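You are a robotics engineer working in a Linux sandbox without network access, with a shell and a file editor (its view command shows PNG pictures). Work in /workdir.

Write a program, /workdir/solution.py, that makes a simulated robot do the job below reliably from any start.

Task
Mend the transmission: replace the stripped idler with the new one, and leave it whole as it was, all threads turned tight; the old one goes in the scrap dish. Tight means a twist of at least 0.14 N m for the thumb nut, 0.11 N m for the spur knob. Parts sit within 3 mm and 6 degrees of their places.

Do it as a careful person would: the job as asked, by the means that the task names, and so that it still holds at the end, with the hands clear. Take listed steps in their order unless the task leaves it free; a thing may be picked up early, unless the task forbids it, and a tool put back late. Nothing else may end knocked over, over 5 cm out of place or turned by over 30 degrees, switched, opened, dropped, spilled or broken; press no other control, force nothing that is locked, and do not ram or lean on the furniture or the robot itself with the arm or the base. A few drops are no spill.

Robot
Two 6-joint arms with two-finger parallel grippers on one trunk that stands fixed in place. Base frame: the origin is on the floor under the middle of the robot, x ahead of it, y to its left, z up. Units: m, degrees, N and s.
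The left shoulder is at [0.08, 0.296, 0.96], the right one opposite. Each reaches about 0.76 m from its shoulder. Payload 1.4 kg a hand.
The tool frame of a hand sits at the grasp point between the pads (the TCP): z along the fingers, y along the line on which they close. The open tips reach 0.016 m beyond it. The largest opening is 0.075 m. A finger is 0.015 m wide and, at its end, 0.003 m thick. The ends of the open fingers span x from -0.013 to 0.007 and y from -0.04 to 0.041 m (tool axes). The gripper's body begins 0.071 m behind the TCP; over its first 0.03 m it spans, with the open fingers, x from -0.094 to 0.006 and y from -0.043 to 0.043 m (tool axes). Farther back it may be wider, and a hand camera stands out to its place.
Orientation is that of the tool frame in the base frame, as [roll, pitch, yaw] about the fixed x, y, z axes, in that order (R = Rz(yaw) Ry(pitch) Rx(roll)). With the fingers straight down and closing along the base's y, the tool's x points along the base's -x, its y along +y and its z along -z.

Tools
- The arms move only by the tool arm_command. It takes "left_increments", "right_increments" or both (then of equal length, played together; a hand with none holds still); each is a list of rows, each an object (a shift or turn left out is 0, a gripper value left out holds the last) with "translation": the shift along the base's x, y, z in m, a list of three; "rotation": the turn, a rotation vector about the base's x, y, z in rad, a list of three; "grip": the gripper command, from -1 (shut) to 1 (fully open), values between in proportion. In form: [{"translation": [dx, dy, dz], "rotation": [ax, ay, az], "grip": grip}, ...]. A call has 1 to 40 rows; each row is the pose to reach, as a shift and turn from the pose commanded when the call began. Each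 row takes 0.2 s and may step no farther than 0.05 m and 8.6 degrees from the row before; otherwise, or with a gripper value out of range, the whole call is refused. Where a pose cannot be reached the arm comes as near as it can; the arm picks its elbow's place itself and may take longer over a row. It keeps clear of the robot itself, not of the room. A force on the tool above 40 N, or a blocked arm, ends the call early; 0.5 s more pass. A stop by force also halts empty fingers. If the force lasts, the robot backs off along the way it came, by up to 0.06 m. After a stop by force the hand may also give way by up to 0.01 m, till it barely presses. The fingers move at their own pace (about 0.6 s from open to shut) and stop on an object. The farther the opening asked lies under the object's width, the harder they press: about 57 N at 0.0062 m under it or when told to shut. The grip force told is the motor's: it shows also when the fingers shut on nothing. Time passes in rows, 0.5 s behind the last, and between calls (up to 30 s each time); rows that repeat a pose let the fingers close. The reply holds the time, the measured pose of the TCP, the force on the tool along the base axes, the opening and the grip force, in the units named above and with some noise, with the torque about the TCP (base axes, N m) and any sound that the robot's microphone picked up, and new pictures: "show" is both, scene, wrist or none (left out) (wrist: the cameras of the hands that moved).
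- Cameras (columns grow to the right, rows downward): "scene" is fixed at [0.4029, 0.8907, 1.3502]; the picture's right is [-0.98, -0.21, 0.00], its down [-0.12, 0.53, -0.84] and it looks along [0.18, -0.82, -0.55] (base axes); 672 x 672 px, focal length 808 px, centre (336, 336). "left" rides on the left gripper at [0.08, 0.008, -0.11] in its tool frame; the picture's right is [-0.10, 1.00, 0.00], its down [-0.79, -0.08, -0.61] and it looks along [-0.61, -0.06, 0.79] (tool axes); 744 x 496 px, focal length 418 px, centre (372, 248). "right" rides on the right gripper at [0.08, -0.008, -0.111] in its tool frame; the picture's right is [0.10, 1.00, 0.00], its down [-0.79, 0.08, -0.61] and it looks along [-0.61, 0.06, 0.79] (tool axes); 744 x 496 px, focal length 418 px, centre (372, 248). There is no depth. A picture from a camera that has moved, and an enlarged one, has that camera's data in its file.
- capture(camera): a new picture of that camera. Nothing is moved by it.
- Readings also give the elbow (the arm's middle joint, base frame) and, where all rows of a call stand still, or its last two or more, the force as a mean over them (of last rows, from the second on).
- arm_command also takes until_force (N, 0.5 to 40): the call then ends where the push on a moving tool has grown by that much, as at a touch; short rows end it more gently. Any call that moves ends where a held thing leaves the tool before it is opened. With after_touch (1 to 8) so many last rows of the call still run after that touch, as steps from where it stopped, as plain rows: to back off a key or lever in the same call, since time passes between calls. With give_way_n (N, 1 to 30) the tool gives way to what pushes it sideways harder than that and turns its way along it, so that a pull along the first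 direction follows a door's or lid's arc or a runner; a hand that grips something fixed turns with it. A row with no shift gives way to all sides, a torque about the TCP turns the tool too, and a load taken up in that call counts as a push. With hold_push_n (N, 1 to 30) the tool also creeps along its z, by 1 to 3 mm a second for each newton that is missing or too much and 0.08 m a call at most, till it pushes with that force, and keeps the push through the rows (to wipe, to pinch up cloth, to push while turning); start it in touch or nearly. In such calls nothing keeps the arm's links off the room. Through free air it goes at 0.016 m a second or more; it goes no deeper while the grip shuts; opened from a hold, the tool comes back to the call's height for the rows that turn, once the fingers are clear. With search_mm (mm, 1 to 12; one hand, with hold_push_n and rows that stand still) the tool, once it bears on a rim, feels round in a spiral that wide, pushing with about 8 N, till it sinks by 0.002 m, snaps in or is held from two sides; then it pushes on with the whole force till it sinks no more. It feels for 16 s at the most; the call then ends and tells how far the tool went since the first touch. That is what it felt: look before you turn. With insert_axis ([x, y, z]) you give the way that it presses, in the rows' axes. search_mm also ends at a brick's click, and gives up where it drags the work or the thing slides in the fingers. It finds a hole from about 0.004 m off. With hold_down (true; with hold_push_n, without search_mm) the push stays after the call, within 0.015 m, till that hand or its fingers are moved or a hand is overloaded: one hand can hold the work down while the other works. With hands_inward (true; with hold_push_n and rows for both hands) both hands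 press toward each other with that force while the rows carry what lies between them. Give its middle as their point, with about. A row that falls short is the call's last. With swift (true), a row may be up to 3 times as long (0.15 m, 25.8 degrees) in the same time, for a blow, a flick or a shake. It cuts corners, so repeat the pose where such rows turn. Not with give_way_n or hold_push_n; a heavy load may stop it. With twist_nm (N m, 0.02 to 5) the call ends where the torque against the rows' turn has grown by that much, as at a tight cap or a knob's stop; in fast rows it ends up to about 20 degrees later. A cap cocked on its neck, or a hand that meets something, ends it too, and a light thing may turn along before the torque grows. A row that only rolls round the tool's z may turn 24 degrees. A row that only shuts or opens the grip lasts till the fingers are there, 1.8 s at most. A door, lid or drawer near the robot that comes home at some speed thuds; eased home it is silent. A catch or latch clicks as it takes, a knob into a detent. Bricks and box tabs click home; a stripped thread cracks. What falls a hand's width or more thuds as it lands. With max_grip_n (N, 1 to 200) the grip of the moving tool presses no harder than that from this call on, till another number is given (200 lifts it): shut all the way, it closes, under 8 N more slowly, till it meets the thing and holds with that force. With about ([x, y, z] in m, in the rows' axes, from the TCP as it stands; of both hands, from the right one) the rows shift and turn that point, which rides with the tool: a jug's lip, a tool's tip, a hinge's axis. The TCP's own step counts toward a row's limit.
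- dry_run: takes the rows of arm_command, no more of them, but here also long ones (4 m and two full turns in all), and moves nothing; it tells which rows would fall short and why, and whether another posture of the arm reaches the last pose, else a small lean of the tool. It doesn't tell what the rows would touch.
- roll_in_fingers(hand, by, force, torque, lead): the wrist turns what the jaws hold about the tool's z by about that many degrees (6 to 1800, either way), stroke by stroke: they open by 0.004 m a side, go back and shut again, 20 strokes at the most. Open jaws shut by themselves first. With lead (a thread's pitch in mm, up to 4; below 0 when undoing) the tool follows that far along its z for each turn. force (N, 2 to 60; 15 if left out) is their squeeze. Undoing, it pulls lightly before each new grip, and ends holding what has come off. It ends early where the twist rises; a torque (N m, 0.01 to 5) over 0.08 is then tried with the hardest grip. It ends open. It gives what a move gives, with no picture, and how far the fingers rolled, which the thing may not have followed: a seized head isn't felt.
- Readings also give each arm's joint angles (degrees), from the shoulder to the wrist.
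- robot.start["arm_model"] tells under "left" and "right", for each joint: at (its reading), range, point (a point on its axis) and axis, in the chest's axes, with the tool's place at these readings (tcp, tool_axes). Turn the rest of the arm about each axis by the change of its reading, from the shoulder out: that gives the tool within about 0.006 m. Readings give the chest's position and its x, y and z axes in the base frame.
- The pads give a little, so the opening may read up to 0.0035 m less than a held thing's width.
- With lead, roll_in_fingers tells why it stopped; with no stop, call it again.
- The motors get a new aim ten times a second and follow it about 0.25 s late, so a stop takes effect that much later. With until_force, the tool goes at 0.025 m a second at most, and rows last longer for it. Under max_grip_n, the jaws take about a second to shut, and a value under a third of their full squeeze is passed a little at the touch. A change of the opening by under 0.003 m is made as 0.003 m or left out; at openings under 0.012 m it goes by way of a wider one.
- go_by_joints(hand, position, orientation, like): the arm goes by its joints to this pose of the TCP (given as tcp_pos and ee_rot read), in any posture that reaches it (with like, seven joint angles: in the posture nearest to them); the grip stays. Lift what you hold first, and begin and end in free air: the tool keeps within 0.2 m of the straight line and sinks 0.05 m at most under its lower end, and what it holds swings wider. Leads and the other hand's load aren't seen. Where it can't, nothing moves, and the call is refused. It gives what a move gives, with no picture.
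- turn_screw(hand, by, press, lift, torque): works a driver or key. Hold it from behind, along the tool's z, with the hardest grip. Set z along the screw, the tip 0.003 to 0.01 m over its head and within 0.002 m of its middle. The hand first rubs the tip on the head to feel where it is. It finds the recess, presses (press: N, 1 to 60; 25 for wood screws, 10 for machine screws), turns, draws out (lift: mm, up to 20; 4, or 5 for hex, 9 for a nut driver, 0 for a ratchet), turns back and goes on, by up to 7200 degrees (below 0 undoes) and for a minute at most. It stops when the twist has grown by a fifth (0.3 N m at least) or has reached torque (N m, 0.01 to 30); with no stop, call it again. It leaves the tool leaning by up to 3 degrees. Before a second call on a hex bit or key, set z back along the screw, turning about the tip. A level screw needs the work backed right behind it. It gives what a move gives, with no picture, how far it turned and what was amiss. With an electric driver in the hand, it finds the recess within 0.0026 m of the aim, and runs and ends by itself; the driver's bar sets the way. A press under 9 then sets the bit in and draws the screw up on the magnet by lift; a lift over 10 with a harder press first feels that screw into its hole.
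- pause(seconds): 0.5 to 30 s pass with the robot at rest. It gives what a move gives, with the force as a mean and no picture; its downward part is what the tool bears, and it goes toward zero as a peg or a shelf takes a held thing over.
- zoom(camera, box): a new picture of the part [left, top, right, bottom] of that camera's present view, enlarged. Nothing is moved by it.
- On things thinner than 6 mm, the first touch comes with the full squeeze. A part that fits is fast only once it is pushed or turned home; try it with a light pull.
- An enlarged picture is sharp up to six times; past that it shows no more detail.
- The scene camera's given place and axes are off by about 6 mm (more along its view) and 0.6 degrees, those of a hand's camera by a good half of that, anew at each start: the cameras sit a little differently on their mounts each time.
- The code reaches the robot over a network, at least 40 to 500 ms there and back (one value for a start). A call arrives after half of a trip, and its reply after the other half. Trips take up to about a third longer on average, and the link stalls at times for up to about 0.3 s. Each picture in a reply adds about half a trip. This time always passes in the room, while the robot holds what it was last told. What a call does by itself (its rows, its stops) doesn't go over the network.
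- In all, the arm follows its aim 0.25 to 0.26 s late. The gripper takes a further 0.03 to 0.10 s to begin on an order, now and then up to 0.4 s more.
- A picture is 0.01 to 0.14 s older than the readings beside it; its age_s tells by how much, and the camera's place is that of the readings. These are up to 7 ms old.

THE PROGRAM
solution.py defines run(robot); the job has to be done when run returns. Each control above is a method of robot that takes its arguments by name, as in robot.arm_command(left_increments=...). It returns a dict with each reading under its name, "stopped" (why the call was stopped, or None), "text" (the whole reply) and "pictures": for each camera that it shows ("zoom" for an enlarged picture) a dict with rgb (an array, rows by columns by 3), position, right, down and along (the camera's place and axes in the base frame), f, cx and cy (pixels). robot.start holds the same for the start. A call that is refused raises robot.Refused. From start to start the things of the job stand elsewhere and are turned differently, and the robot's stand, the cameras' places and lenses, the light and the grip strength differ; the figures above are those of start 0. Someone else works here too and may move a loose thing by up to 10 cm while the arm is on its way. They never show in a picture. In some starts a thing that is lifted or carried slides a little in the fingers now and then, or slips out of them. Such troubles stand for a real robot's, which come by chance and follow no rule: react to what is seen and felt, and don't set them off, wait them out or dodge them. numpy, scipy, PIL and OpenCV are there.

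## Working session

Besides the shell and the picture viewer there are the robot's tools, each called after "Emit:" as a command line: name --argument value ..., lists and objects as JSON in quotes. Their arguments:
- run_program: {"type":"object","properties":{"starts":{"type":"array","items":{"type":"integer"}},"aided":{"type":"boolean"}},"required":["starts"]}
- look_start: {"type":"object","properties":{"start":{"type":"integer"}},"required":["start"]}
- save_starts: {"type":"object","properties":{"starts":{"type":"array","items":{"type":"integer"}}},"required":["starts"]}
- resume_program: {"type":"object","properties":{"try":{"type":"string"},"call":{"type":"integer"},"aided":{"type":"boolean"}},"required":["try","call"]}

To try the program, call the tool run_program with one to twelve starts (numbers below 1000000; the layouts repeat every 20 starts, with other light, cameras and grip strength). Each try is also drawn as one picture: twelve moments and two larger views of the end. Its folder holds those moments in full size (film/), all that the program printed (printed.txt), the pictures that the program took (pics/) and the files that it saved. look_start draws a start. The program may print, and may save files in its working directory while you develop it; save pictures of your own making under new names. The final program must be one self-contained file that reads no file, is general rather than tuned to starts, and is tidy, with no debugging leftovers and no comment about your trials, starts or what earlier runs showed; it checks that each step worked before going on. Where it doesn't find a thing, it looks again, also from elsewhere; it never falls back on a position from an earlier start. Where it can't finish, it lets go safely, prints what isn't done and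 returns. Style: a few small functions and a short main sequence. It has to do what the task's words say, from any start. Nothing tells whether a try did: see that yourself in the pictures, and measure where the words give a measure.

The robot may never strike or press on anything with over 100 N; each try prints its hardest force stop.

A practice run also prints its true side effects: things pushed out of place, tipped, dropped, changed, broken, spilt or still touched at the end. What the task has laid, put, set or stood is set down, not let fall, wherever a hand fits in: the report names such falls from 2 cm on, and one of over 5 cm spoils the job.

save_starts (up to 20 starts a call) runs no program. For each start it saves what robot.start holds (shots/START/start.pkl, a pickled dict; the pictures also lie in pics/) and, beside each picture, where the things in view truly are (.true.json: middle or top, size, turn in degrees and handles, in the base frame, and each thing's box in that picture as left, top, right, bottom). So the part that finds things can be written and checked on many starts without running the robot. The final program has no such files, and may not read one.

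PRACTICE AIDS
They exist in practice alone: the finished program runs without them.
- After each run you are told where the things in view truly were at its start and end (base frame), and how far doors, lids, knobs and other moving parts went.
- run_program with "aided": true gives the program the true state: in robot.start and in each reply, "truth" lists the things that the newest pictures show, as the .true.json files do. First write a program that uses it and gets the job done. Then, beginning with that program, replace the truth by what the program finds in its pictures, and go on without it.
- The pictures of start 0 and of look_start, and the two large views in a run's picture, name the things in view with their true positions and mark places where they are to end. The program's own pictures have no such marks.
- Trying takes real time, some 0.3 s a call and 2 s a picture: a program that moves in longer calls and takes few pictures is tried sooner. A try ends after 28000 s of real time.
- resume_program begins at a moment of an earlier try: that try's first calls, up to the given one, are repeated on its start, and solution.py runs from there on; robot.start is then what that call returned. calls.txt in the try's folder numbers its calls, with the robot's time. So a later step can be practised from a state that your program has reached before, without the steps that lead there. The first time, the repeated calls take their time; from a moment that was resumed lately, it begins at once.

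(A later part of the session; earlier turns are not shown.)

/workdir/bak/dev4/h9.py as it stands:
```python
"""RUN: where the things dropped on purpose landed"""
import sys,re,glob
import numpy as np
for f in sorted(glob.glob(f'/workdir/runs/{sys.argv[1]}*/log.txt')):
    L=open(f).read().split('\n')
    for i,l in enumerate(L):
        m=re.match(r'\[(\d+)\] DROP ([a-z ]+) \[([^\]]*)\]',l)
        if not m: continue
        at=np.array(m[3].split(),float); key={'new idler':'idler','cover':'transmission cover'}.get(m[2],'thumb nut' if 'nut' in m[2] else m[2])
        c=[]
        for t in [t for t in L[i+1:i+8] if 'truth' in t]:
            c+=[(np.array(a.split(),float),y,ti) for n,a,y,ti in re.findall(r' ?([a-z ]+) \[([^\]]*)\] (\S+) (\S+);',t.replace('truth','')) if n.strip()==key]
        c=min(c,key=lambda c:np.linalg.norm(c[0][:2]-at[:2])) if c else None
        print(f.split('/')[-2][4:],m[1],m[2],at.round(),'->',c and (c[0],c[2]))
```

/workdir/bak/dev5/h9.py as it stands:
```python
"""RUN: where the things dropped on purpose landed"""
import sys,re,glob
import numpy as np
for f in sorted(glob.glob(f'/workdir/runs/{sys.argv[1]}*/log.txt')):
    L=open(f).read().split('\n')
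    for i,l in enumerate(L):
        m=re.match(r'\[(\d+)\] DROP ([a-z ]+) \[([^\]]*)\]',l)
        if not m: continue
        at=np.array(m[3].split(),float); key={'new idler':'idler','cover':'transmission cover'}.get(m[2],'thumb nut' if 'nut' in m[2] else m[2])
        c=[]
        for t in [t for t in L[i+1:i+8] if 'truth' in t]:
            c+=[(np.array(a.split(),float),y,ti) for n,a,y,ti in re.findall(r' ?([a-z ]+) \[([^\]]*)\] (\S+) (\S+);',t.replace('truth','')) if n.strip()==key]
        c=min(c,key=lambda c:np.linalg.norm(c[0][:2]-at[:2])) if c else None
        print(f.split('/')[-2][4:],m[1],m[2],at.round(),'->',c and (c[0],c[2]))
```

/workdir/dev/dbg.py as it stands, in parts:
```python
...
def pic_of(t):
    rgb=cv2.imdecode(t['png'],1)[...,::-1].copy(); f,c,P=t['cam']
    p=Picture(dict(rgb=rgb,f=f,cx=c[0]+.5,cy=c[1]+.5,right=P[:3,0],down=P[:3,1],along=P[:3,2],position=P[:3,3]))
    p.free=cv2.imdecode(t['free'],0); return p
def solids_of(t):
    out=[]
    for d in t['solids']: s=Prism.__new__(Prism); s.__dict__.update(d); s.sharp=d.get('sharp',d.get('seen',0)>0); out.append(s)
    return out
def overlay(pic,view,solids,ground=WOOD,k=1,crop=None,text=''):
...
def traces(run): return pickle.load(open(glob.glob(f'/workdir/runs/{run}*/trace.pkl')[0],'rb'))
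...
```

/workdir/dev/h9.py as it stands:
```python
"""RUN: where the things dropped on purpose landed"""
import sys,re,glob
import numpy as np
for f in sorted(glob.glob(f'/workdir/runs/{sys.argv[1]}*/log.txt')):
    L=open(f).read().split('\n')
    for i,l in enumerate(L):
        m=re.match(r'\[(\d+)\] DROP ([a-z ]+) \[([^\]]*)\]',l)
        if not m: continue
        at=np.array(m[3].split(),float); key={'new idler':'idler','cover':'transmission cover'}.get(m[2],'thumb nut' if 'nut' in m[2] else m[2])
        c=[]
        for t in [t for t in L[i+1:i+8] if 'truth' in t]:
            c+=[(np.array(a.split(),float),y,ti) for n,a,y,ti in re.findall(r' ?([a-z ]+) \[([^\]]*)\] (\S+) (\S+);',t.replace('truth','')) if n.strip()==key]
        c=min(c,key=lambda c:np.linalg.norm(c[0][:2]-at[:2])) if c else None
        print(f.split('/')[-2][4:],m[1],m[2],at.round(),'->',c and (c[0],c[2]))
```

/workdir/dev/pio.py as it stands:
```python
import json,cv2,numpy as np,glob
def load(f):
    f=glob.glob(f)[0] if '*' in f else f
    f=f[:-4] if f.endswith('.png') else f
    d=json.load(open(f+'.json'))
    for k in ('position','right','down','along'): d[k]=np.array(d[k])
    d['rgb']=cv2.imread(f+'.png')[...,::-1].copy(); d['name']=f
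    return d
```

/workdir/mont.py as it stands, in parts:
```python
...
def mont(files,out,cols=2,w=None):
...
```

Emit:
run_program --starts '[60,61,70,71,72,73,74,75,76,77,78,79]' --aided true

```text
start 60: the program ran to its end; ended at 1952 s after 1037 calls; force stops 0; side effects: none; picture: runs/041_start60/film.png
truly, at the start (base frame, m): idler middle [0.559, 0.036, 0.749], turned 127.0 degrees; transmission cover middle [0.56, 0.202, 0.775], turned -90.0 degrees; spur gear middle [0.56, 0.232, 0.796], turned -90.0 degrees; thumb nut middle [0.56, 0.272, 0.793], turned -90.0 degrees; thumb nut middle [0.56, 0.132, 0.793], turned -90.0 degrees; spur knob middle [0.56, 0.232, 0.81], turned -90.0 degrees; gear scrap top [0.528, -0.086, 0.744], turned -138.0 degrees; scrap dish middle [0.528, -0.086, 0.752], turned -138.0 degrees
truly, at the end (base frame, m): transmission cover middle [0.561, 0.202, 0.775], turned -90.0 degrees; spur gear middle [0.56, 0.232, 0.796], turned -31.0 degrees; thumb nut middle [0.56, 0.272, 0.793], turned -66.0 degrees; thumb nut middle [0.56, 0.132, 0.793], turned -31.0 degrees; spur knob middle [0.56, 0.232, 0.81], turned -23.0 degrees; stripped idler middle [0.532, -0.088, 0.753], turned -48.0 degrees; gear scrap top [0.529, -0.086, 0.744], turned -138.0 degrees
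[365] MISHAP drop 
[496] text: heard: thud
[497] MISHAP drop 
[861] MISHAP drop

start 61: the program ran to its end; ended at 1100 s after 603 calls; force stops 0; side effects: none; picture: runs/041_start61/film.png
truly, at the start (base frame, m): idler middle [0.286, 0.04, 0.749], turned -134.0 degrees; transmission cover middle [0.41, 0.102, 0.775], turned -90.0 degrees; spur gear middle [0.41, 0.132, 0.796], turned -90.0 degrees; thumb nut middle [0.41, 0.172, 0.793], turned -90.0 degrees; thumb nut middle [0.41, 0.032, 0.793], turned -90.0 degrees; spur knob middle [0.41, 0.132, 0.81], turned -90.0 degrees; gear scrap top [0.442, -0.207, 0.744], turned -76.0 degrees; scrap dish middle [0.442, -0.207, 0.752], turned -76.0 degrees; leaflet middle [0.712, 0.115, 0.873], turned -74.0 degrees
truly, at the end (base frame, m): top gear middle [0.41, 0.132, 0.78], turned -90.0 degrees; output gear middle [0.41, 0.073, 0.771], turned -90.0 degrees; idler middle [0.286, 0.04, 0.749], turned -134.0 degrees; transmission cover middle [0.4, 0.178, 0.78], turned -99.0 degrees; spur gear middle [0.305, 0.208, 0.747], turned -45.0 degrees; thumb nut middle [0.275, 0.105, 0.747], turned -30.0 degrees; thumb nut middle [0.32, 0.092, 0.747], turned 7.0 degrees; spur knob middle [0.306, 0.152, 0.747], turned -150.0 degrees; stripped idler middle [0.41, 0.109, 0.771], turned -90.0 degrees; gear scrap top [0.442, -0.207, 0.744], turned -76.0 degrees; scrap dish middle [0.442, -0.207, 0.752], turned -76.0 degrees
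[194] MISHAP drop 
[217] MISHAP? not made out in hand left thumb nut
[351] MISHAP drop 
[428] MISHAP drop 
[462] MISHAP the cover does not show from close by 
[512] MISHAP the cover was not found 
[541] MISHAP the cover does not show from close by 
[569] MISHAP the cover does not show from close by 
[597] MISHAP the cover does not show from close by 
FAILED at step 8

start 70: the program ran to its end; ended at 1329 s after 828 calls; force stops 0; side effects: none; picture: runs/041_start70/film.png
truly, at the start (base frame, m): idler middle [0.545, -0.096, 0.749], turned -59.0 degrees; transmission cover middle [0.51, 0.052, 0.775], turned -90.0 degrees; spur gear middle [0.51, 0.082, 0.796], turned -90.0 degrees; thumb nut middle [0.51, 0.122, 0.793], turned -90.0 degrees; spur knob middle [0.51, 0.082, 0.81], turned -90.0 degrees; gear scrap top [0.534, -0.265, 0.744], turned -66.0 degrees; scrap dish middle [0.534, -0.265, 0.752], turned -66.0 degrees
truly, at the end (base frame, m): top gear middle [0.51, 0.082, 0.78], turned -92.0 degrees; output gear middle [0.51, 0.023, 0.771], turned -90.0 degrees; idler middle [0.51, 0.059, 0.771], turned -113.0 degrees; transmission cover middle [0.6, 0.274, 0.75], turned 0.0 degrees; spur gear middle [0.404, 0.044, 0.747], turned -58.0 degrees; thumb nut middle [0.39, 0.147, 0.747], turned 46.0 degrees; thumb nut middle [0.36, 0.087, 0.747], turned 2.0 degrees; spur knob middle [0.397, 0.101, 0.747], turned -150.0 degrees; stripped idler middle [0.539, -0.264, 0.753], turned -62.0 degrees; gear scrap top [0.534, -0.265, 0.744], turned -66.0 degrees; scrap dish middle [0.534, -0.265, 0.752], turned -66.0 degrees
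[199] MISHAP drop 
[359] MISHAP drop 
[384] MISHAP? not made out in hand right thumb nut
[536] MISHAP drop 
[547] MISHAP the cover does not show from close by 
[566] MISHAP? not made out in hand cover
[667] MISHAP the cover does not go home 
[715] MISHAP the cover does not go home 
[763] MISHAP the cover does not go home 
[810] MISHAP the cover does not go home 
FAILED at step 11

start 71: the program ran to its end; ended at 1771 s after 921 calls; force stops 0; side effects: none; picture: runs/041_start71/film.png
truly, at the start (base frame, m): idler middle [0.611, -0.004, 0.749], turned -132.0 degrees; transmission cover middle [0.56, 0.152, 0.775], turned -90.0 degrees; spur gear middle [0.56, 0.182, 0.796], turned -90.0 degrees; thumb nut middle [0.56, 0.222, 0.793], turned -90.0 degrees; thumb nut middle [0.56, 0.082, 0.793], turned -90.0 degrees; spur knob middle [0.56, 0.182, 0.81], turned -90.0 degrees; gear scrap top [0.502, -0.125, 0.744], turned -103.0 degrees; scrap dish middle [0.502, -0.125, 0.752], turned -103.0 degrees
truly, at the end (base frame, m): transmission cover middle [0.56, 0.152, 0.775], turned -90.0 degrees; spur gear middle [0.56, 0.182, 0.796], turned -89.0 degrees; thumb nut middle [0.56, 0.222, 0.793], turned -39.0 degrees; thumb nut middle [0.56, 0.082, 0.793], turned -114.0 degrees; spur knob middle [0.56, 0.182, 0.81], turned -159.0 degrees; stripped idler middle [0.513, -0.122, 0.753], turned -114.0 degrees; gear scrap top [0.502, -0.125, 0.744], turned -103.0 degrees; scrap dish middle [0.502, -0.125, 0.752], turned -103.0 degrees
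[377] MISHAP drop 
[497] MISHAP the left arm stopped in row 5 (left hand): the held thing left the tool; the commanded

start 72: the program ran to its end; ended at 1151 s after 615 calls; force stops 0; side effects: none; picture: runs/041_start72/film.png
truly, at the start (base frame, m): idler middle [0.247, 0.083, 0.749], turned -60.0 degrees; transmission cover middle [0.41, 0.202, 0.775], turned -90.0 degrees; spur gear middle [0.41, 0.232, 0.796], turned -90.0 degrees; thumb nut middle [0.41, 0.272, 0.793], turned -90.0 degrees; thumb nut middle [0.41, 0.132, 0.793], turned -90.0 degrees; spur knob middle [0.41, 0.232, 0.81], turned -90.0 degrees; gear scrap top [0.389, -0.059, 0.744], turned -88.0 degrees; scrap dish middle [0.389, -0.059, 0.752], turned -88.0 degrees
truly, at the end (base frame, m): output gear middle [0.41, 0.173, 0.771], turned -90.0 degrees; idler middle [0.247, 0.083, 0.749], turned -60.0 degrees; transmission cover middle [0.401, 0.278, 0.78], turned -99.0 degrees; spur gear middle [0.305, 0.314, 0.747], turned 14.0 degrees; thumb nut middle [0.319, 0.206, 0.747], turned -46.0 degrees; thumb nut middle [0.261, 0.237, 0.747], turned -101.0 degrees; spur knob middle [0.307, 0.251, 0.747], turned 166.0 degrees; gear scrap top [0.389, -0.059, 0.744], turned -88.0 degrees
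[271] MISHAP drop 
[290] MISHAP? not made out in hand right thumb nut
[365] MISHAP drop 
[413] MISHAP the cover was not found 
[462] MISHAP the cover was not found 
[511] MISHAP the cover was not found 
[560] MISHAP the cover was not found 
[609] MISHAP the cover was not found 
FAILED at step 8

start 73: the program ran to its end; ended at 1974 s after 1101 calls; force stops 0; side effects: none; picture: runs/041_start73/film.png
truly, at the start (base frame, m): idler middle [0.301, 0.028, 0.749], turned -29.0 degrees; transmission cover middle [0.51, 0.052, 0.775], turned -90.0 degrees; spur gear middle [0.51, 0.082, 0.796], turned -90.0 degrees; thumb nut middle [0.51, 0.122, 0.793], turned -90.0 degrees; thumb nut middle [0.51, -0.018, 0.793], turned -90.0 degrees; spur knob middle [0.51, 0.082, 0.81], turned -90.0 degrees; gear scrap top [0.392, -0.148, 0.744], turned -89.0 degrees; scrap dish middle [0.392, -0.148, 0.752], turned -89.0 degrees; leaflet middle [0.709, 0.022, 0.873], turned -78.0 degrees
truly, at the end (base frame, m): transmission cover middle [0.51, 0.052, 0.775], turned -90.0 degrees; spur gear middle [0.51, 0.082, 0.796], turned -88.0 degrees; thumb nut middle [0.51, 0.122, 0.793], turned -36.0 degrees; thumb nut middle [0.51, -0.018, 0.793], turned -110.0 degrees; spur knob middle [0.51, 0.082, 0.81], turned -147.0 degrees; stripped idler middle [0.393, -0.145, 0.753], turned 28.0 degrees; gear scrap top [0.39, -0.145, 0.744], turned -88.0 degrees; scrap dish middle [0.39, -0.145, 0.752], turned -88.0 degrees
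[132] MISHAP drop 
[387] MISHAP drop 
[512] MISHAP drop 
[548] MISHAP? not made out in hand stripped idler

start 74: the program ran to its end; ended at 911 s after 522 calls; force stops 0; side effects: none; picture: runs/041_start74/film.png
truly, at the start (base frame, m): idler middle [0.485, -0.082, 0.749], turned -120.0 degrees; transmission cover middle [0.51, 0.202, 0.775], turned -90.0 degrees; spur gear middle [0.51, 0.232, 0.796], turned -90.0 degrees; thumb nut middle [0.51, 0.272, 0.793], turned -90.0 degrees; thumb nut middle [0.51, 0.132, 0.793], turned -90.0 degrees; spur knob middle [0.51, 0.232, 0.81], turned -90.0 degrees; gear scrap top [0.647, -0.078, 0.744], turned -55.0 degrees; leaflet middle [0.697, 0.335, 0.873], turned -79.0 degrees
truly, at the end (base frame, m): top gear middle [0.51, 0.232, 0.78], turned -90.0 degrees; output gear middle [0.51, 0.173, 0.771], turned -90.0 degrees; idler middle [0.485, -0.082, 0.749], turned -120.0 degrees; transmission cover middle [0.391, 0.312, 0.76], turned -42.0 degrees; spur gear middle [0.405, 0.193, 0.747], turned -46.0 degrees; thumb nut middle [0.361, 0.239, 0.747], turned 113.0 degrees; spur knob middle [0.404, 0.251, 0.747], turned -1.0 degrees; stripped idler middle [0.51, 0.209, 0.771], turned -90.0 degrees; gear scrap top [0.647, -0.078, 0.744], turned -55.0 degrees
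[199] MISHAP drop 
[355] MISHAP drop 
[375] MISHAP? not made out in hand right thumb nut
[457] MISHAP drop 
[472] MISHAP the cover does not show from close by 
[483] MISHAP the cover does not show from close by 
[494] MISHAP the cover does not show from close by 
[505] MISHAP the cover does not show from close by 
[516] MISHAP the cover does not show from close by 
FAILED at step 8

start 75: the program ran to its end; ended at 2080 s after 904 calls; force stops 0; side effects: none; picture: runs/041_start75/film.png
truly, at the start (base frame, m): idler middle [0.319, 0.121, 0.749], turned 6.0 degrees; transmission cover middle [0.41, 0.252, 0.775], turned -90.0 degrees; spur gear middle [0.41, 0.282, 0.796], turned -90.0 degrees; thumb nut middle [0.41, 0.322, 0.793], turned -90.0 degrees; thumb nut middle [0.41, 0.182, 0.793], turned -90.0 degrees; spur knob middle [0.41, 0.282, 0.81], turned -90.0 degrees; gear scrap top [0.341, -0.007, 0.744], turned -100.0 degrees; scrap dish middle [0.341, -0.007, 0.752], turned -100.0 degrees; leaflet middle [0.669, 0.292, 0.873], turned -109.0 degrees
truly, at the end (base frame, m): transmission cover middle [0.41, 0.252, 0.775], turned -90.0 degrees; spur gear middle [0.41, 0.282, 0.796], turned -88.0 degrees; thumb nut middle [0.41, 0.322, 0.793], turned 43.0 degrees; thumb nut middle [0.41, 0.182, 0.793], turned -33.0 degrees; spur knob middle [0.41, 0.282, 0.81], turned 50.0 degrees; stripped idler middle [0.345, -0.012, 0.753], turned -34.0 degrees; gear scrap top [0.341, -0.008, 0.744], turned -100.0 degrees; leaflet middle [0.669, 0.292, 0.873], turned -109.0 degrees
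[92] text: heard: thud
[93] MISHAP drop 
[218] MISHAP drop 
[239] text: left hand out of reach, approached as far as the arm can: row 12 (row 12: the arm would 
[239] MISHAP the left arm fell short 
[245] MISHAP? not made out in hand left thumb nut
[278] MISHAP? not made out in hand left thumb nut
[315] MISHAP? not made out in hand left thumb nut
[555] text: heard: thud
[556] MISHAP drop

start 76: the program ran to its end; ended at 2150 s after 894 calls; force stops 1, the hardest at 40 N; side effects: none; picture: runs/041_start76/film.png
truly, at the start (base frame, m): idler middle [0.637, 0.087, 0.749], turned -51.0 degrees; transmission cover middle [0.51, 0.202, 0.775], turned -90.0 degrees; spur gear middle [0.51, 0.232, 0.796], turned -90.0 degrees; thumb nut middle [0.51, 0.272, 0.793], turned -90.0 degrees; thumb nut middle [0.51, 0.132, 0.793], turned -90.0 degrees; spur knob middle [0.51, 0.232, 0.81], turned -90.0 degrees; gear scrap top [0.422, -0.015, 0.744], turned -148.0 degrees; scrap dish middle [0.422, -0.015, 0.752], turned -148.0 degrees
truly, at the end (base frame, m): transmission cover middle [0.51, 0.202, 0.775], turned -90.0 degrees; spur gear middle [0.51, 0.232, 0.796], turned -88.0 degrees; thumb nut middle [0.51, 0.272, 0.793], turned -49.0 degrees; thumb nut middle [0.51, 0.132, 0.793], turned 142.0 degrees; spur knob middle [0.51, 0.232, 0.81], turned -12.0 degrees; stripped idler middle [0.425, -0.019, 0.753], turned -35.0 degrees; gear scrap top [0.423, -0.015, 0.744], turned -148.0 degrees
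[288] MISHAP drop 
[312] MISHAP? not made out in hand right thumb nut
[333] MISHAP the right thumb nut does not show from close by 
[355] MISHAP? not made out in hand right thumb nut
[365] MISHAP the left arm stopped in row 3 (left hand): the force on the tool passed its limit at 40
[634] text: heard: thud
[635] MISHAP drop 
[760] MISHAP drop

start 77: the program ran to its end; ended at 1066 s after 586 calls; force stops 0; side effects: worn idler is still touched; worn idler was dropped, not set down; picture: runs/041_start77/film.png
truly, at the start (base frame, m): idler middle [0.475, -0.024, 0.749], turned 135.0 degrees; transmission cover middle [0.41, 0.152, 0.775], turned -90.0 degrees; spur gear middle [0.41, 0.182, 0.796], turned -90.0 degrees; thumb nut middle [0.41, 0.222, 0.793], turned -90.0 degrees; thumb nut middle [0.41, 0.082, 0.793], turned -90.0 degrees; spur knob middle [0.41, 0.182, 0.81], turned -90.0 degrees; gear scrap top [0.33, -0.097, 0.744], turned -86.0 degrees; scrap dish middle [0.33, -0.097, 0.752], turned -86.0 degrees; leaflet middle [0.705, 0.117, 0.873], turned -101.0 degrees
truly, at the end (base frame, m): top gear middle [0.41, 0.182, 0.78], turned -90.0 degrees; output gear middle [0.41, 0.123, 0.771], turned -90.0 degrees; idler middle [0.475, -0.024, 0.749], turned 135.0 degrees; transmission cover middle [0.423, 0.371, 0.75], turned 13.0 degrees; spur gear middle [0.303, 0.139, 0.747], turned -75.0 degrees; thumb nut middle [0.32, 0.247, 0.747], turned -31.0 degrees; thumb nut middle [0.261, 0.203, 0.747], turned -75.0 degrees; spur knob middle [0.306, 0.201, 0.747], turned -46.0 degrees; gear scrap top [0.33, -0.097, 0.744], turned -86.0 degrees; scrap dish middle [0.33, -0.097, 0.752], turned -86.0 degrees
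[336] text: heard: thud
[337] MISHAP drop 
[368] MISHAP the stripped idler does not show from close by 
[435] MISHAP the stripped idler was not found 
[463] MISHAP the stripped idler does not show from close by 
[532] MISHAP the stripped idler was not found 
[580] MISHAP the stripped idler is not in the fingers 
FAILED at step 9

start 78: the program ran to its end; ended at 553 s after 404 calls; force stops 0; side effects: spur knob on the floor; picture: runs/041_start78/film.png
truly, at the start (base frame, m): idler middle [0.467, -0.032, 0.749], turned -162.0 degrees; transmission cover middle [0.46, 0.202, 0.775], turned -90.0 degrees; spur gear middle [0.46, 0.232, 0.796], turned -90.0 degrees; thumb nut middle [0.46, 0.272, 0.793], turned -90.0 degrees; thumb nut middle [0.46, 0.132, 0.793], turned -90.0 degrees; spur knob middle [0.46, 0.232, 0.81], turned -90.0 degrees; gear scrap top [0.306, 0.076, 0.744], turned 54.0 degrees; scrap dish middle [0.306, 0.076, 0.752], turned 54.0 degrees
truly, at the end (base frame, m): top gear middle [0.46, 0.232, 0.78], turned -90.0 degrees; idler middle [0.467, -0.032, 0.749], turned -162.0 degrees; transmission cover middle [0.46, 0.202, 0.775], turned -90.0 degrees; spur gear middle [0.46, 0.232, 0.796], turned -90.0 degrees; thumb nut middle [0.46, 0.272, 0.793], turned -90.0 degrees; thumb nut middle [0.46, 0.132, 0.793], turned -90.0 degrees; scrap dish middle [0.306, 0.076, 0.752], turned 54.0 degrees
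[88] text: heard: thud, thud
[89] MISHAP drop 
[150] MISHAP the spur knob was not found 
[215] MISHAP the spur knob was not found 
[280] MISHAP the spur knob was not found 
[336] MISHAP the spur knob does not show from close by 
[398] MISHAP the spur knob was not found 
FAILED at step 4

start 79: the program ran to its end; ended at 1988 s after 1034 calls; force stops 1, the hardest at 40 N; side effects: none; picture: runs/041_start79/film.png
truly, at the start (base frame, m): idler middle [0.495, 0.158, 0.749], turned -149.0 degrees; transmission cover middle [0.36, 0.152, 0.775], turned -90.0 degrees; spur gear middle [0.36, 0.182, 0.796], turned -90.0 degrees; thumb nut middle [0.36, 0.222, 0.793], turned -90.0 degrees; thumb nut middle [0.36, 0.082, 0.793], turned -90.0 degrees; spur knob middle [0.36, 0.182, 0.81], turned -90.0 degrees; gear scrap top [0.337, -0.056, 0.744], turned 111.0 degrees; scrap dish middle [0.337, -0.056, 0.752], turned 111.0 degrees; leaflet middle [0.642, 0.23, 0.873], turned -94.0 degrees
truly, at the end (base frame, m): transmission cover middle [0.36, 0.152, 0.775], turned -90.0 degrees; spur gear middle [0.36, 0.183, 0.796], turned -86.0 degrees; thumb nut middle [0.36, 0.222, 0.793], turned 147.0 degrees; thumb nut middle [0.36, 0.082, 0.793], turned 179.0 degrees; spur knob middle [0.36, 0.182, 0.81], turned 75.0 degrees; stripped idler middle [0.34, -0.059, 0.753], turned -33.0 degrees; gear scrap top [0.338, -0.056, 0.744], turned 111.0 degrees; leaflet middle [0.642, 0.23, 0.873], turned -94.0 degrees
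[87] MISHAP drop 
[166] MISHAP drop 
[180] text: left hand out of reach, approached as far as the arm can: row 1 (row 1: the arm would me
[180] MISHAP the left arm fell short 
[296] MISHAP drop 
[322] MISHAP? not made out in hand left thumb nut
[341] MISHAP the left thumb nut does not show from close by 
[365] MISHAP? not made out in hand left thumb nut
[395] MISHAP? not made out in hand left thumb nut
[877] MISHAP the left arm stopped in row 1 (left hand): the force on the tool passed its limit at 40
```

```bash
cd /workdir; for f in $(grep -l "held thing left" runs/0[234]*/log.txt); do echo "== $f"; grep -B4 -A3 "STOPPED.*held thing left" $f | grep -v "^Trouble\|#[0-9]\|STOPPED" | cut -c1-330 | head -8; done; grep -l "held thing left" runs/030*/printed.txt
```

```text
== runs/022_start19/log.txt
[24] == step 5
[25] take hold spur knob 20 [-90, -75, -60, -45, -30, -15, 0, 15, 30, 45]
[40] grip spur knob | l t49 pads [-1.8 29.8 69.6] lag [ 52.8 127.8  -0. ] -12.7 F [ 0.6 -0.3  2. ] Tz -0.05 w 22.9 sq 49.9
[41] MISHAP the left arm was stopped: stopped in row 7 (left hand): the held thing left the tool; the commanded pose is now the measured one | l t51 pads [ 54.9 152.5  68.8] lag [0. 0. 0.] 0.0 F [0.2 0.4 0.6] Tz 0.01 w 0.0 sq 38.5
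   truth idler [135.   6.   9.] -149.0 0; transmission cover [ 0.  0. 35.] -90.0 0; spur gear [ 0. 30. 56.] -90.0 0; thumb nut [ 0. 70. 54.] -69.0 0; thumb nut [  0. -70.  53.] -90.0 0; spur knob [ 0. 30. 70.] -90.0 0; leaflet [282.  78. 133.] -94.0 0; scrap dish [ -23. -208.   12.] 111.0 0;
[45] take hold spur knob 20 [-90, -75, -60, -45, -30, -15, 0, 15, 30, 45]
== runs/022_start7/log.txt
[44] grip spur knob | l t55 pads [-1.1 29.9 69.9] lag [ 50.7 115.3  -2. ] -12.7 F [0.8 0.2 0. ] Tz 0.02 w 22.8 sq 53.9
[46] pull 1.0 | l t61 pads [ 0.5 38.7 76.7] lag [ 1.9 13.5 -7.8] -19.5 F [ -9.6 -24.8  -8.8] Tz -0.18 w 23.2 sq 53.7
[51] grip spur knob | l t69 pads [-0.9 40.8 71.5] lag [ 45.9 115.2  -0.9] -12.7 F [0.6 0.6 1.2] Tz -0.03 w 21.7 sq 53.7
[52] MISHAP the left arm was stopped: stopped in row 4 (left hand): the held thing left the tool; the commanded pose is now the measured one | l t71 pads [ 51.4 141.2  72.4] lag [0. 0. 0.] 0.0 F [ 0.1  0.4 -0.6] Tz -0.02 w 0.0 sq 41.3
   truth idler [ -36. -155.    9.] 34.0 0; transmission cover [ 0.  0. 35.] -90.0 0; spur gear [ 0. 30. 56.] -90.0 0; thumb nut [ 0. 70. 53.] -86.0 0; thumb nut [  0. -70.  53.] -90.0 0; spur knob [ 0. 30. 71.] 10.0 0; leaflet [279.  18. 133.] -87.0 0; scrap dish [ 102. -197.   12.] -99.0 0;
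[56] take hold spur knob 20 [-90, -75, -60, -45, -30, -15, 0, 15, 30, 45]
== runs/028_start41/log.txt
   truth transmission cover [ 0.  0. 35.] -90.0 0;
[309] height cover 0.9 [ 0.1 -0.5  0.4]
[313] grip cover | l t659 pads [-0.1 -0.6 39.1] lag [-0.5 -1.2  3.7] 0.1 F [-1.4  1.2 -0.1] Tz 0.05 w 54.5 sq 52.1
[314] MISHAP the left arm stopped in row 7 (left hand): the held thing left the tool; the commanded pose is now the measured one | l t661 pads [-2.7  1.9 68.8] lag [0. 0. 0.] -0.0 F [ 0.5  0.4 -0.4] Tz 0.02 w 0.0 sq 41.1
   truth top gear [ 0. 30. 40.] -93.0 0; idler [-124.  -62.    9.] -134.0 0; transmission cover [ 0.  0. 35.] -90.0 0; spur gear [-105.  110.    7.] -45.0 0; thumb nut [-151.   34.    7.] -61.0 0; thumb nut [-103.  -10.    7.] -33.0 0; spur knob [-104.   48.    7.] -15.0 0; leaflet [302.  13. 133.] -74.0 0; scrap dish [  32. -30
== runs/028_start52/log.txt
[74] grip spur knob | l t193 pads [ 0.1 30.1 77. ] lag [0.2 0.1 0.7] -0.2 F [-2.4 -0.1 -0.8] Tz 0.02 w 22.7 sq 48.9
[77] grip spur knob | l t203 pads [ 0.4 29.5 77.9] lag [ 0.4 -0.5  1.3] -0.0 F [-0.5 -0.6  0.2] Tz 0.01 w 22.2 sq 49.0
[79] pull 1.4 | l t208 pads [ 0.5 33.2 79.4] lag [  0.4   3.1 -11.3] -0.1 F [ 3.1 -0.2 -7. ] Tz -0.04 w 22.2 sq 47.5
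[81] grip spur knob | l t215 pads [ 0.4 29.6 77.3] lag [ 0.4 -0.4  0.3] -0.0 F [-1.8  0.   0.8] Tz 0.02 w 22.7 sq 48.7
[82] MISHAP the left arm stopped in row 12 (left hand): the held thing left the tool; the commanded pose is now the measured one | l t218 pads [24.5 30.7 83.7] lag [0. 0. 0.] 0.0 F [ 0.2  0.4 -0.8] Tz 0.01 w 0.0 sq 42.9
   truth idler [-163. -119.    9.] -60.0 0; transmission cover [ 0.  0. 35.] -90.0 0; spur gear [ 0. 30. 56.] -90.0 0; thumb nut [ 0. 70. 53.] -90.0 0; thumb nut [  0. -70.  53.] -90.0 0; spur knob [ 0. 30. 76.] -94.0 0; scrap dish [ -21. -261.   12.] -88.0 0; leaflet [325. -54. 133.] -91.0 0;
[87] take hold spur knob 20 [-90, -75, -60, -45, -30, -15, 0, 15, 30, 45]
== runs/040_start60/log.txt
[544] seen cover [-4.8  3.5 -0.6  0.2  0.6  0.6] err [-5.6  2.6 -0.1] yaw 15.0 tilt 0
[548] grip cover | l t987 pads [-109.3  216.9   12.1] lag [ 0.8 -0.9  0.9] -0.1 F [0.1 0.  1. ] Tz -0.02 w 54.5 sq 44.9
[549] == holding cover
[550] MISHAP the left arm stopped in row 5 (left hand): the held thing left the tool; the commanded pose is now the measured one | l t990 pads [-92.6 186.5 105.8] lag [0. 0. 0.] -0.0 F [-6.1 -0.9  0.1] Tz -0.09 w 14.7 sq 0.0
   truth top gear [ 0. 30. 40.] -90.0 0; output gear [  0. -29.  31.] -90.0 0; idler [ 0.  7. 31.] 51.0 0; transmission cover [-100.  234.   10.] -2.0 0; thumb nut [-119.   95.    7.] -16.0 0; thumb nut [-165.    6.    7.] -106.0 0; spur knob [-104.   51.    7.] -15.0 0; stripped idler [ -29. -288.   13.] -49.0 0; leaflet [211. 
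== runs/040_start70/log.txt
[110] height spur gear 0.1 [0.1 0.  0.2]
[121] grip spur gear | l t252 pads [ 0.1 27.7 62.9] lag [ 1.6 -5.  11.7] -0.1 F [ 6.  -2.5  3.7] Tz -0.08 w 16.4 sq 43.0
[122] MISHAP the left arm stopped in row 9 (left hand): the held thing left the tool; the commanded pose is now the measured one | l t254 pads [ -3.8  31.6 100.6] lag [0. 0. 0.] 0.0 F [ 2.6 -1.  -1.4] Tz 0.03 w 0.0 sq 46.2
   truth top gear [ 0. 30. 40.] -90.0 0; idler [  35. -148.    9.] -59.0 0; transmission cover [ 0.  0. 35.] -90.0 0; spur gear [-1. 31. 56.] -90.0 0; thumb nut [ 0. 70. 53.] -90.0 0; thumb nut [  0. -70.  53.] -90.0 0; spur knob [-105.   49.    7.] -150.0 0; leaflet [270. -44. 133.] -90.0 0; scrap dish [  24. -317.   12.] -66.0
== runs/040_start71/log.txt
[492] turn over new idler left -20 20 20
[494] close up [-16.6  32.7  56.6] 87.1 22.7 err [-123.8  150.9   47.8] yaw -132.0 tilt 0
[499] body grip | l t887 pads [-15.6  32.7  58. ] lag [1.6 1.3 4.4] 0.1 F [ 0.7  0.1 -0.2] Tz -0.04 w 3.9 sq 55.2
[500] MISHAP the left arm stopped in row 7 (left hand): the held thing left the tool; the commanded pose is now the measured one | l t889 pads [-11.8  31.4 128.1] lag [0. 0. 0.] -0.0 F [-0.3  1.4 -0.5] Tz 0.00 w 0.0 sq 42.3
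   truth top gear [ 0. 30. 40.] -90.0 0; output gear [  0. -29.  31.] -90.0 0; idler [ 109. -114.    9.] -132.0 0; transmission cover [-104.  216.   10.] 0.0 0; spur gear [-104.   34.    7.] -45.0 0; thumb nut [-147.   81.    7.] -4.0 0; thumb nut [-162.   36.    7.] -91.0 0; spur knob [-103.   94.    7.] -131.0 0; stripped idle
== runs/041_start71/log.txt
[489] seen cover [1.9 4.3 1.3 0.4 0.7 0.5] err [-0.   3.2  1.8] yaw 0.0 tilt 0
[495] grip cover | l t882 pads [-127.9  204.    13.3] lag [0.4 0.4 0.1] -0.3 F [ 0.5 -0.6  0.6] Tz -0.01 w 54.3 sq 55.0
[496] == holding cover
[497] MISHAP the left arm stopped in row 5 (left hand): the held thing left the tool; the commanded pose is now the measured one | l t885 pads [-105.4  172.7  104.6] lag [0. 0. 0.] 0.0 F [ 0.1 -0.3 -0.3] Tz 0.00 w 0.0 sq 38.8
   truth top gear [ 0. 30. 40.] -90.0 0; output gear [  0. -29.  31.] -90.0 0; idler [ 0.  7. 31.] 154.0 0; transmission cover [-121.  192.   10.] 5.0 0; spur gear [-103.  -10.    7.] -45.0 0; thumb nut [-86.  96.   7.] -2.0 0; thumb nut [-146.   51.    7.] -89.0 0; spur knob [-103.   50.    7.] -150.0 0; stripped idler [ -47. -
runs/030_start109/printed.txt
```

```bash
cd /workdir; python3 dev/h9.py 041 | grep -i "cover\|idler"; for s in 61 70 72 74; do echo "=== $s"; awk '/DROP cover/{f=1} f' runs/041_start$s/log.txt | grep -E "DROP|fits .|found|turn over|close up|body grip|MISHAP|down |pick |seen |in hand" | sed -E 's/\| [lr] t[0-9]+.*//; s/ +/ /g' | cut -c1-170 | head -18; done
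```

```text
start60 495 new idler [  -8. -150.   83.] -> (array([  -8., -153.,    9.]), '0')
start61 426 cover [-5. 22. 88.] -> (array([-10.,  76.,  40.]), '34')
start70 534 cover [-15.  51.  91.] -> (array([-71.,  53.,  19.]), '169')
start71 375 stripped idler [-72. -41.  81.] -> (array([-75., -37.,   9.]), '0')
start72 363 cover [-15.  30.  91.] -> (array([-9., 76., 40.]), '34')
start73 510 stripped idler [-131. -162.   85.] -> (array([-134., -162.,   18.]), '90')
start74 455 cover [-55. 108.  88.] -> (array([-119.,  110.,   20.]), '172')
start77 335 stripped idler [-15. -36.  88.] -> (array([-374.,  -58., -589.]), '127')
=== 61
[426] DROP cover [-5.3 22.5 87.7]
[428] MISHAP drop 
[460] fits [-26.4 -1.3 38.4] 3 28; [-34.8 -2. 46.9] 8 24;
[460] found cover [-25.8 3.3 27.9] -2.7 3.2 err [-16.1 -72.3 -1.6] yaw -99.0 tilt 34
[460] turn over cover left -92.7 30 30
[462] MISHAP the cover does not show from close by 
Trouble: the cover was not found
[512] MISHAP the cover was not found 
[538] fits [-31.6 -23.5 49.9] 9 58; [-31.3 -18.8 48.6] 5 43;
[538] found cover [-33. -17.1 40.5] 15.3 9.3 err [-22.9 -94.8 10.9] yaw -99.0 tilt 34
[538] turn over cover left -74.7 20 30
[541] MISHAP the cover does not show from close by 
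[567] fits [-34.8 -1.6 47. ] 8 22;
[567] found cover [-35.1 4.8 37.5] 7.6 8.4 err [-25.4 -72.7 7.9] yaw -99.0 tilt 34
[567] turn over cover left -82.4 20 30
[569] MISHAP the cover does not show from close by 
[595] fits [-33.3 -2.7 46.6] 8 22;
[595] found cover [-33.6 3.7 37.1] 7.1 7.9 err [-24. -73.8 7.5] yaw -99.0 tilt 34
=== 70
[534] DROP cover [-14.8 51. 91.4]
[536] MISHAP drop 
[545] fits [-69.9 47.6 18. ] 11 81; [-6.1 -1.9 33. ] 12 65;
[545] found cover [-68.3 52.1 7.6] 3.4 10.9 err [ 0.8 -0.4 -1.1] yaw -87.0 tilt 169
[545] turn over cover left -86.6 10 10
[547] MISHAP the cover does not show from close by 
[556] fits [-69.3 48. 18.2] 11 102; [-22.7 -3.5 36.6] 5 47;
[556] found cover [-67.6 52.3 7.7] 2.9 11.1 err [ 1.5 -0. -1. ] yaw -87.0 tilt 169
[556] turn over cover left -87.1 20 20
[558] close up [-71.6 48.3 18.5] 10.5 73.6 err [-0.9 0.3 -0.6] yaw -87.0 tilt 169
[563] body grip 
[566] MISHAP? not made out in hand cover
[576] down cover [-118.2 228.7 -1.8] [12.6 7.9 4.4 2.9 0.4 -1.7 -2.1 -2.5] 
[582] fits [-123.8 225.5 15.4] 4 48; [-123.6 225.5 15. ] 3 46; [-36.4 28.2 40.7] 3 45; [-34.6 27.3 40.3] 4 40; [-29.7 29.1 45.4] 9 38;
[582] found cover [-128.2 225.4 4.8] 89.5 3.6 err [-6.8 0.5 5.2] yaw -1.0 tilt 180
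[582] turn over cover left -0.5 20 20
[584] close up [-116.6 224.2 10.5] 0.4 70.4 err [ 0.4 -0.7 0.7] yaw -1.0 tilt 180
[589] body grip 
=== 72
[363] DROP cover [-14.7 29.5 91. ]
[365] MISHAP drop 
Trouble: the cover was not found
[413] MISHAP the cover was not found 
Trouble: the cover was not found
[462] MISHAP the cover was not found 
Trouble: the cover was not found
[511] MISHAP the cover was not found 
Trouble: the cover was not found
[560] MISHAP the cover was not found 
Trouble: the cover was not found
[609] MISHAP the cover was not found 
=== 74
[455] DROP cover [-54.7 107.9 87.8]
[457] MISHAP drop 
[470] fits [-114.2 106. 19.1] 8 71;
[470] found cover [-116.5 109.4 8.4] 48.0 8.0 err [ 1.1 -0.7 -1.2] yaw -42.0 tilt 172
[470] turn over cover left -42.0 20 20
[472] MISHAP the cover does not show from close by 
[481] fits [-114.6 107. 20.1] 8 98; [-5.2 -0.2 36. ] 16 32; [ 1.7 -5.5 36.6] 6 24; [ 8.1 -10.9 51.9] 13 24; [-33.7 -6.6 45.1] 14 22;
[481] found cover [-116.8 110.3 9.3] 48.0 8.0 err [ 0.7 0.3 -0.3] yaw -42.0 tilt 172
[481] turn over cover left -42.0 20 10
[483] MISHAP the cover does not show from close by 
[492] fits [-114.9 106.9 20. ] 8 102; [-5.2 -1.8 34.6] 17 38; [ 8.1 -9.5 31.9] 11 26;
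[492] found cover [-117.1 110.2 9.3] 48.1 8.0 err [ 0.4 0.2 -0.3] yaw -42.0 tilt 172
[492] turn over cover left -41.9 20 10
[494] MISHAP the cover does not show from close by 
[503] fits [-110.8 105.2 16.8] 7 75; [ 5.6 -3.4 41.4] 10 35; [-5.4 -1.6 34. ] 17 31; [-15. 8. 60.] 22 26; [ 1.5 -6.3 37.2] 11 24;
[503] found cover [-113.3 108.9 6.2] 49.0 6.9 err [ 4.4 -1.5 -3.4] yaw -42.0 tilt 172
[503] turn over cover left -41.0 20 20
[505] MISHAP the cover does not show from close by 
```

```bash
cd /workdir; grep -n "==" runs/041_start61/log.txt | tail -7; grep -n "==" runs/041_start72/log.txt | tail -6;  awk '/DROP cover/{f=1} f' runs/041_start61/log.txt | head -24 | cut -c1-150; ls runs/041_start61/pics | sed -n 1,400p | tr '\n' ' ' | grep -o "4[23][0-9]_[a-z]*.png" | tr '\n' ' '; cat mont.py; cat dev/h14.py
```

```text
210:[408] == step 8
217:[425] == holding cover
223:[433] == recovered
257:[467] == recovered
300:[517] == recovered
328:[546] == recovered
356:[574] == recovered
180:[362] == holding cover
186:[370] == recovered
224:[418] == recovered
262:[467] == recovered
300:[516] == recovered
338:[565] == recovered
[426] DROP cover [-5.3 22.5 87.7]
   truth transmission cover [-10.  76.  40.] -99.0 34;
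Trouble: drop
[428] MISHAP drop | l t857 pads [ -2.1  25.4 105.7] lag [-0.1  1.4  0.7] 0.2 F [-1.3  1.5  0.8] Tz 0.03 w 0.0 sq 40.8
   truth top gear [ 0. 30. 40.] -90.0 0; output gear [  0. -29.  31.] -90.0 0; idler [-124.  -62.    9.] -134.0 0; transmission cover [-10.  76.  40.]
[433] == recovered
[435] #70 n19 f418 share 0.64 d [-1.3  0.8 -0.4] [ 0.1 -0.1 -0.2]
[436] #71 n2 f418 share 0.29 d [20.4 -4.4 14.6] [-0.8 -0.8 -9.2]
[436] fits
[438] #72 n19 f418 share 0.64 d [1.2 1.1 0.1] [-0.1 -0.2  0.1]
[439] #73 n2 f418 share 0.29 d [20.7 -1.7 15.2] [ 1.5 -0.6 -6.7]
[439] fits
[441] #74 n19 f418 share 0.58 d [-2.1 -2.3 -1.1] [-0.  0.  0.]
[442] #75 n2 f418 share 0.42 d [10.9  4.   6.3] [-9.9 -0.8  4.5]
[443] #76 n2 f418 share 0.08 d [-10.4   3.7  -3.1] [ 0.8  0.8 -5.7]
[443] fits
[445] #77 n19 f418 share 1.00 d [1.6 0.7 0.2] [-0.1  0.   0. ]
[446] #78 n2 f418 share 0.59 d [-9.2 -6.6  0.1] [-17.7  50.7 -24.7]
[446] fits
[448] #79 n19 f418 share 0.37 d [-2.3  0.9 -1. ] [ 0.1  0.1 -0.1]
[449] #80 n2 f418 share 0.19 d [-12.2  -3.3  -5.6] [ -9.8  26.5 -28.7]
[449] fits
[451] #81 n19 f418 share 0.94 d [-2.1 -3.9  0.4] [-0.2 -0.1 -0.1]
[452] #82 n2 f418 share 0.62 d [-9.8 -4.1 -8.6] [ 4.1 39.3 -3.7]
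423_zoom.png 424_left.png 436_left.png 437_zoom.png 438_zoom.png 439_zoom.png import sys, cv2, numpy as np
def mont(files,out,cols=2,w=None):
    ims=[cv2.imread(f) if isinstance(f,str) else f for f in files]
    if w: ims=[cv2.resize(i,(w,int(i.shape[0]*w/i.shape[1])),interpolation=cv2.INTER_AREA) for i in ims]
    H=max(i.shape[0] for i in ims); W=max(i.shape[1] for i in ims)
    rows=(len(ims)+cols-1)//cols
    m=np.zeros((rows*H,cols*W,3),np.uint8)
    for k,i in enumerate(ims):
        i=i.copy()
        if isinstance(files[k],str): cv2.putText(i,files[k].split('/')[-1][:-4],(5,18),0,0.55,(0,255,255),2)
        m[k//cols*H:k//cols*H+i.shape[0],k%cols*W:k%cols*W+i.shape[1]]=i
    cv2.imwrite(out,m)
if __name__=='__main__':
    mont(sys.argv[4:],sys.argv[1],int(sys.argv[2]),int(sys.argv[3]) or None)
import sys; sys.path.insert(0,'/workdir/dev')
from dbg import *
import dbg,time
def quiet(*a,**k): pass
dbg.say=quiet
class Fake:
    def __init__(s,v):
        s.w=v['wide']; s.wide=cv2.imdecode(s.w['png'],1); s.big=cv2.resize(s.wide,None,fx=3,fy=3,interpolation=cv2.INTER_CUBIC)
        for t in v['tiles']:
            im=cv2.imdecode(t['png'],1); k=t['f']/s.w['f']
            M=np.array([[3/k,0,3*s.w['cx']-3/k*t['cx']+1.5/k-.5],[0,3/k,3*s.w['cy']-3/k*t['cy']+1.5/k-.5]])
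            cv2.warpAffine(im,M,s.big.shape[1::-1],s.big,cv2.INTER_LINEAR,cv2.BORDER_TRANSPARENT)
    def shot(s,rgb,f,cx,cy): return dict(pictures=dict(a=dict(rgb=rgb,f=f,cx=cx,cy=cy,right=X,down=Y,along=Z,position=0*Z)))
    def capture(s,camera): return s.shot(s.wide,s.w['f'],s.w['cx'],s.w['cy'])
    def zoom(s,camera,box):
        k=744/(box[2]-box[0]); c=s.big[3*box[1]:3*box[3],3*box[0]:3*box[2]]
        return s.shot(cv2.resize(c,None,fx=k/3,fy=k/3,interpolation=cv2.INTER_AREA if k<3 else cv2.INTER_CUBIC),s.w['f']*k,(s.w['cx']-box[0])*k,(s.w['cy']-box[1])*k)
def bench_from(v):
    R=pickle.loads(v['state']); b=Bench.__new__(Bench); b.parts,b.dish=make_parts(),Dish('scrap dish'); things=[*b.parts,b.dish]
    for t,d in zip(things,R['things']): vars(t).update(d)
    b.arms=[]
    for d in R['arms']:
        a=Arm.__new__(Arm); vars(a).update(d); a.part=None; a.robot=Fake(v); b.arms.append(a)
    b.left,b.right=b.arms; b.bare=R['bare']; b.active=b.arms[R['active']]
    return b
DROPS=[(f.split('/')[-2][-2:]+f'.{i}',D) for f in sorted(glob.glob('/workdir/runs/039*/drops.pkl')) for i,D in enumerate(pickle.load(open(f,'rb'))) if D['views']]
if __name__=='__main__':
    ims=[]
    for n,D in DROPS:
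        if len(D['views'])<2 or D['truth']['c'][2]>0.08: continue
        t=D['views'][1]['tiles'][0]; im=cv2.imdecode(t['png'],1)[...,::-1]
        im=im.copy() if D['part']=='cover' else im[98:398,222:522].copy()
        im=cv2.resize(im,(200,200),interpolation=cv2.INTER_AREA); cv2.putText(im,f"{n} {D['truth']['tilt']}",(3,16),0,.55,(0,0,255),2); ims.append(im)
    print(len(DROPS),len(ims)); mont(ims,'/tmp/m1.png',9,200)
```

```bash
cd /workdir; python3 - <<'E'
import sys; sys.path.insert(0,'dev')
from dbg import *
TR=traces('041_start61')[0]; T2=traces('041_start72')[0]
i2=[i for i,t in enumerate(T2) if t['call']>370][0]
ims=[overlay(pic_of(T[i]),T[i]['view'],solids_of(T[i]),T[i]['ground'],text=f"#{i} {T[i]['share']:.2f}") for T,i in ((TR,70),(TR,74),(T2,i2),(T2,i2+2))]
mont(ims,'/tmp/m1.png',2,640)
E
```

```text
(no output)
```

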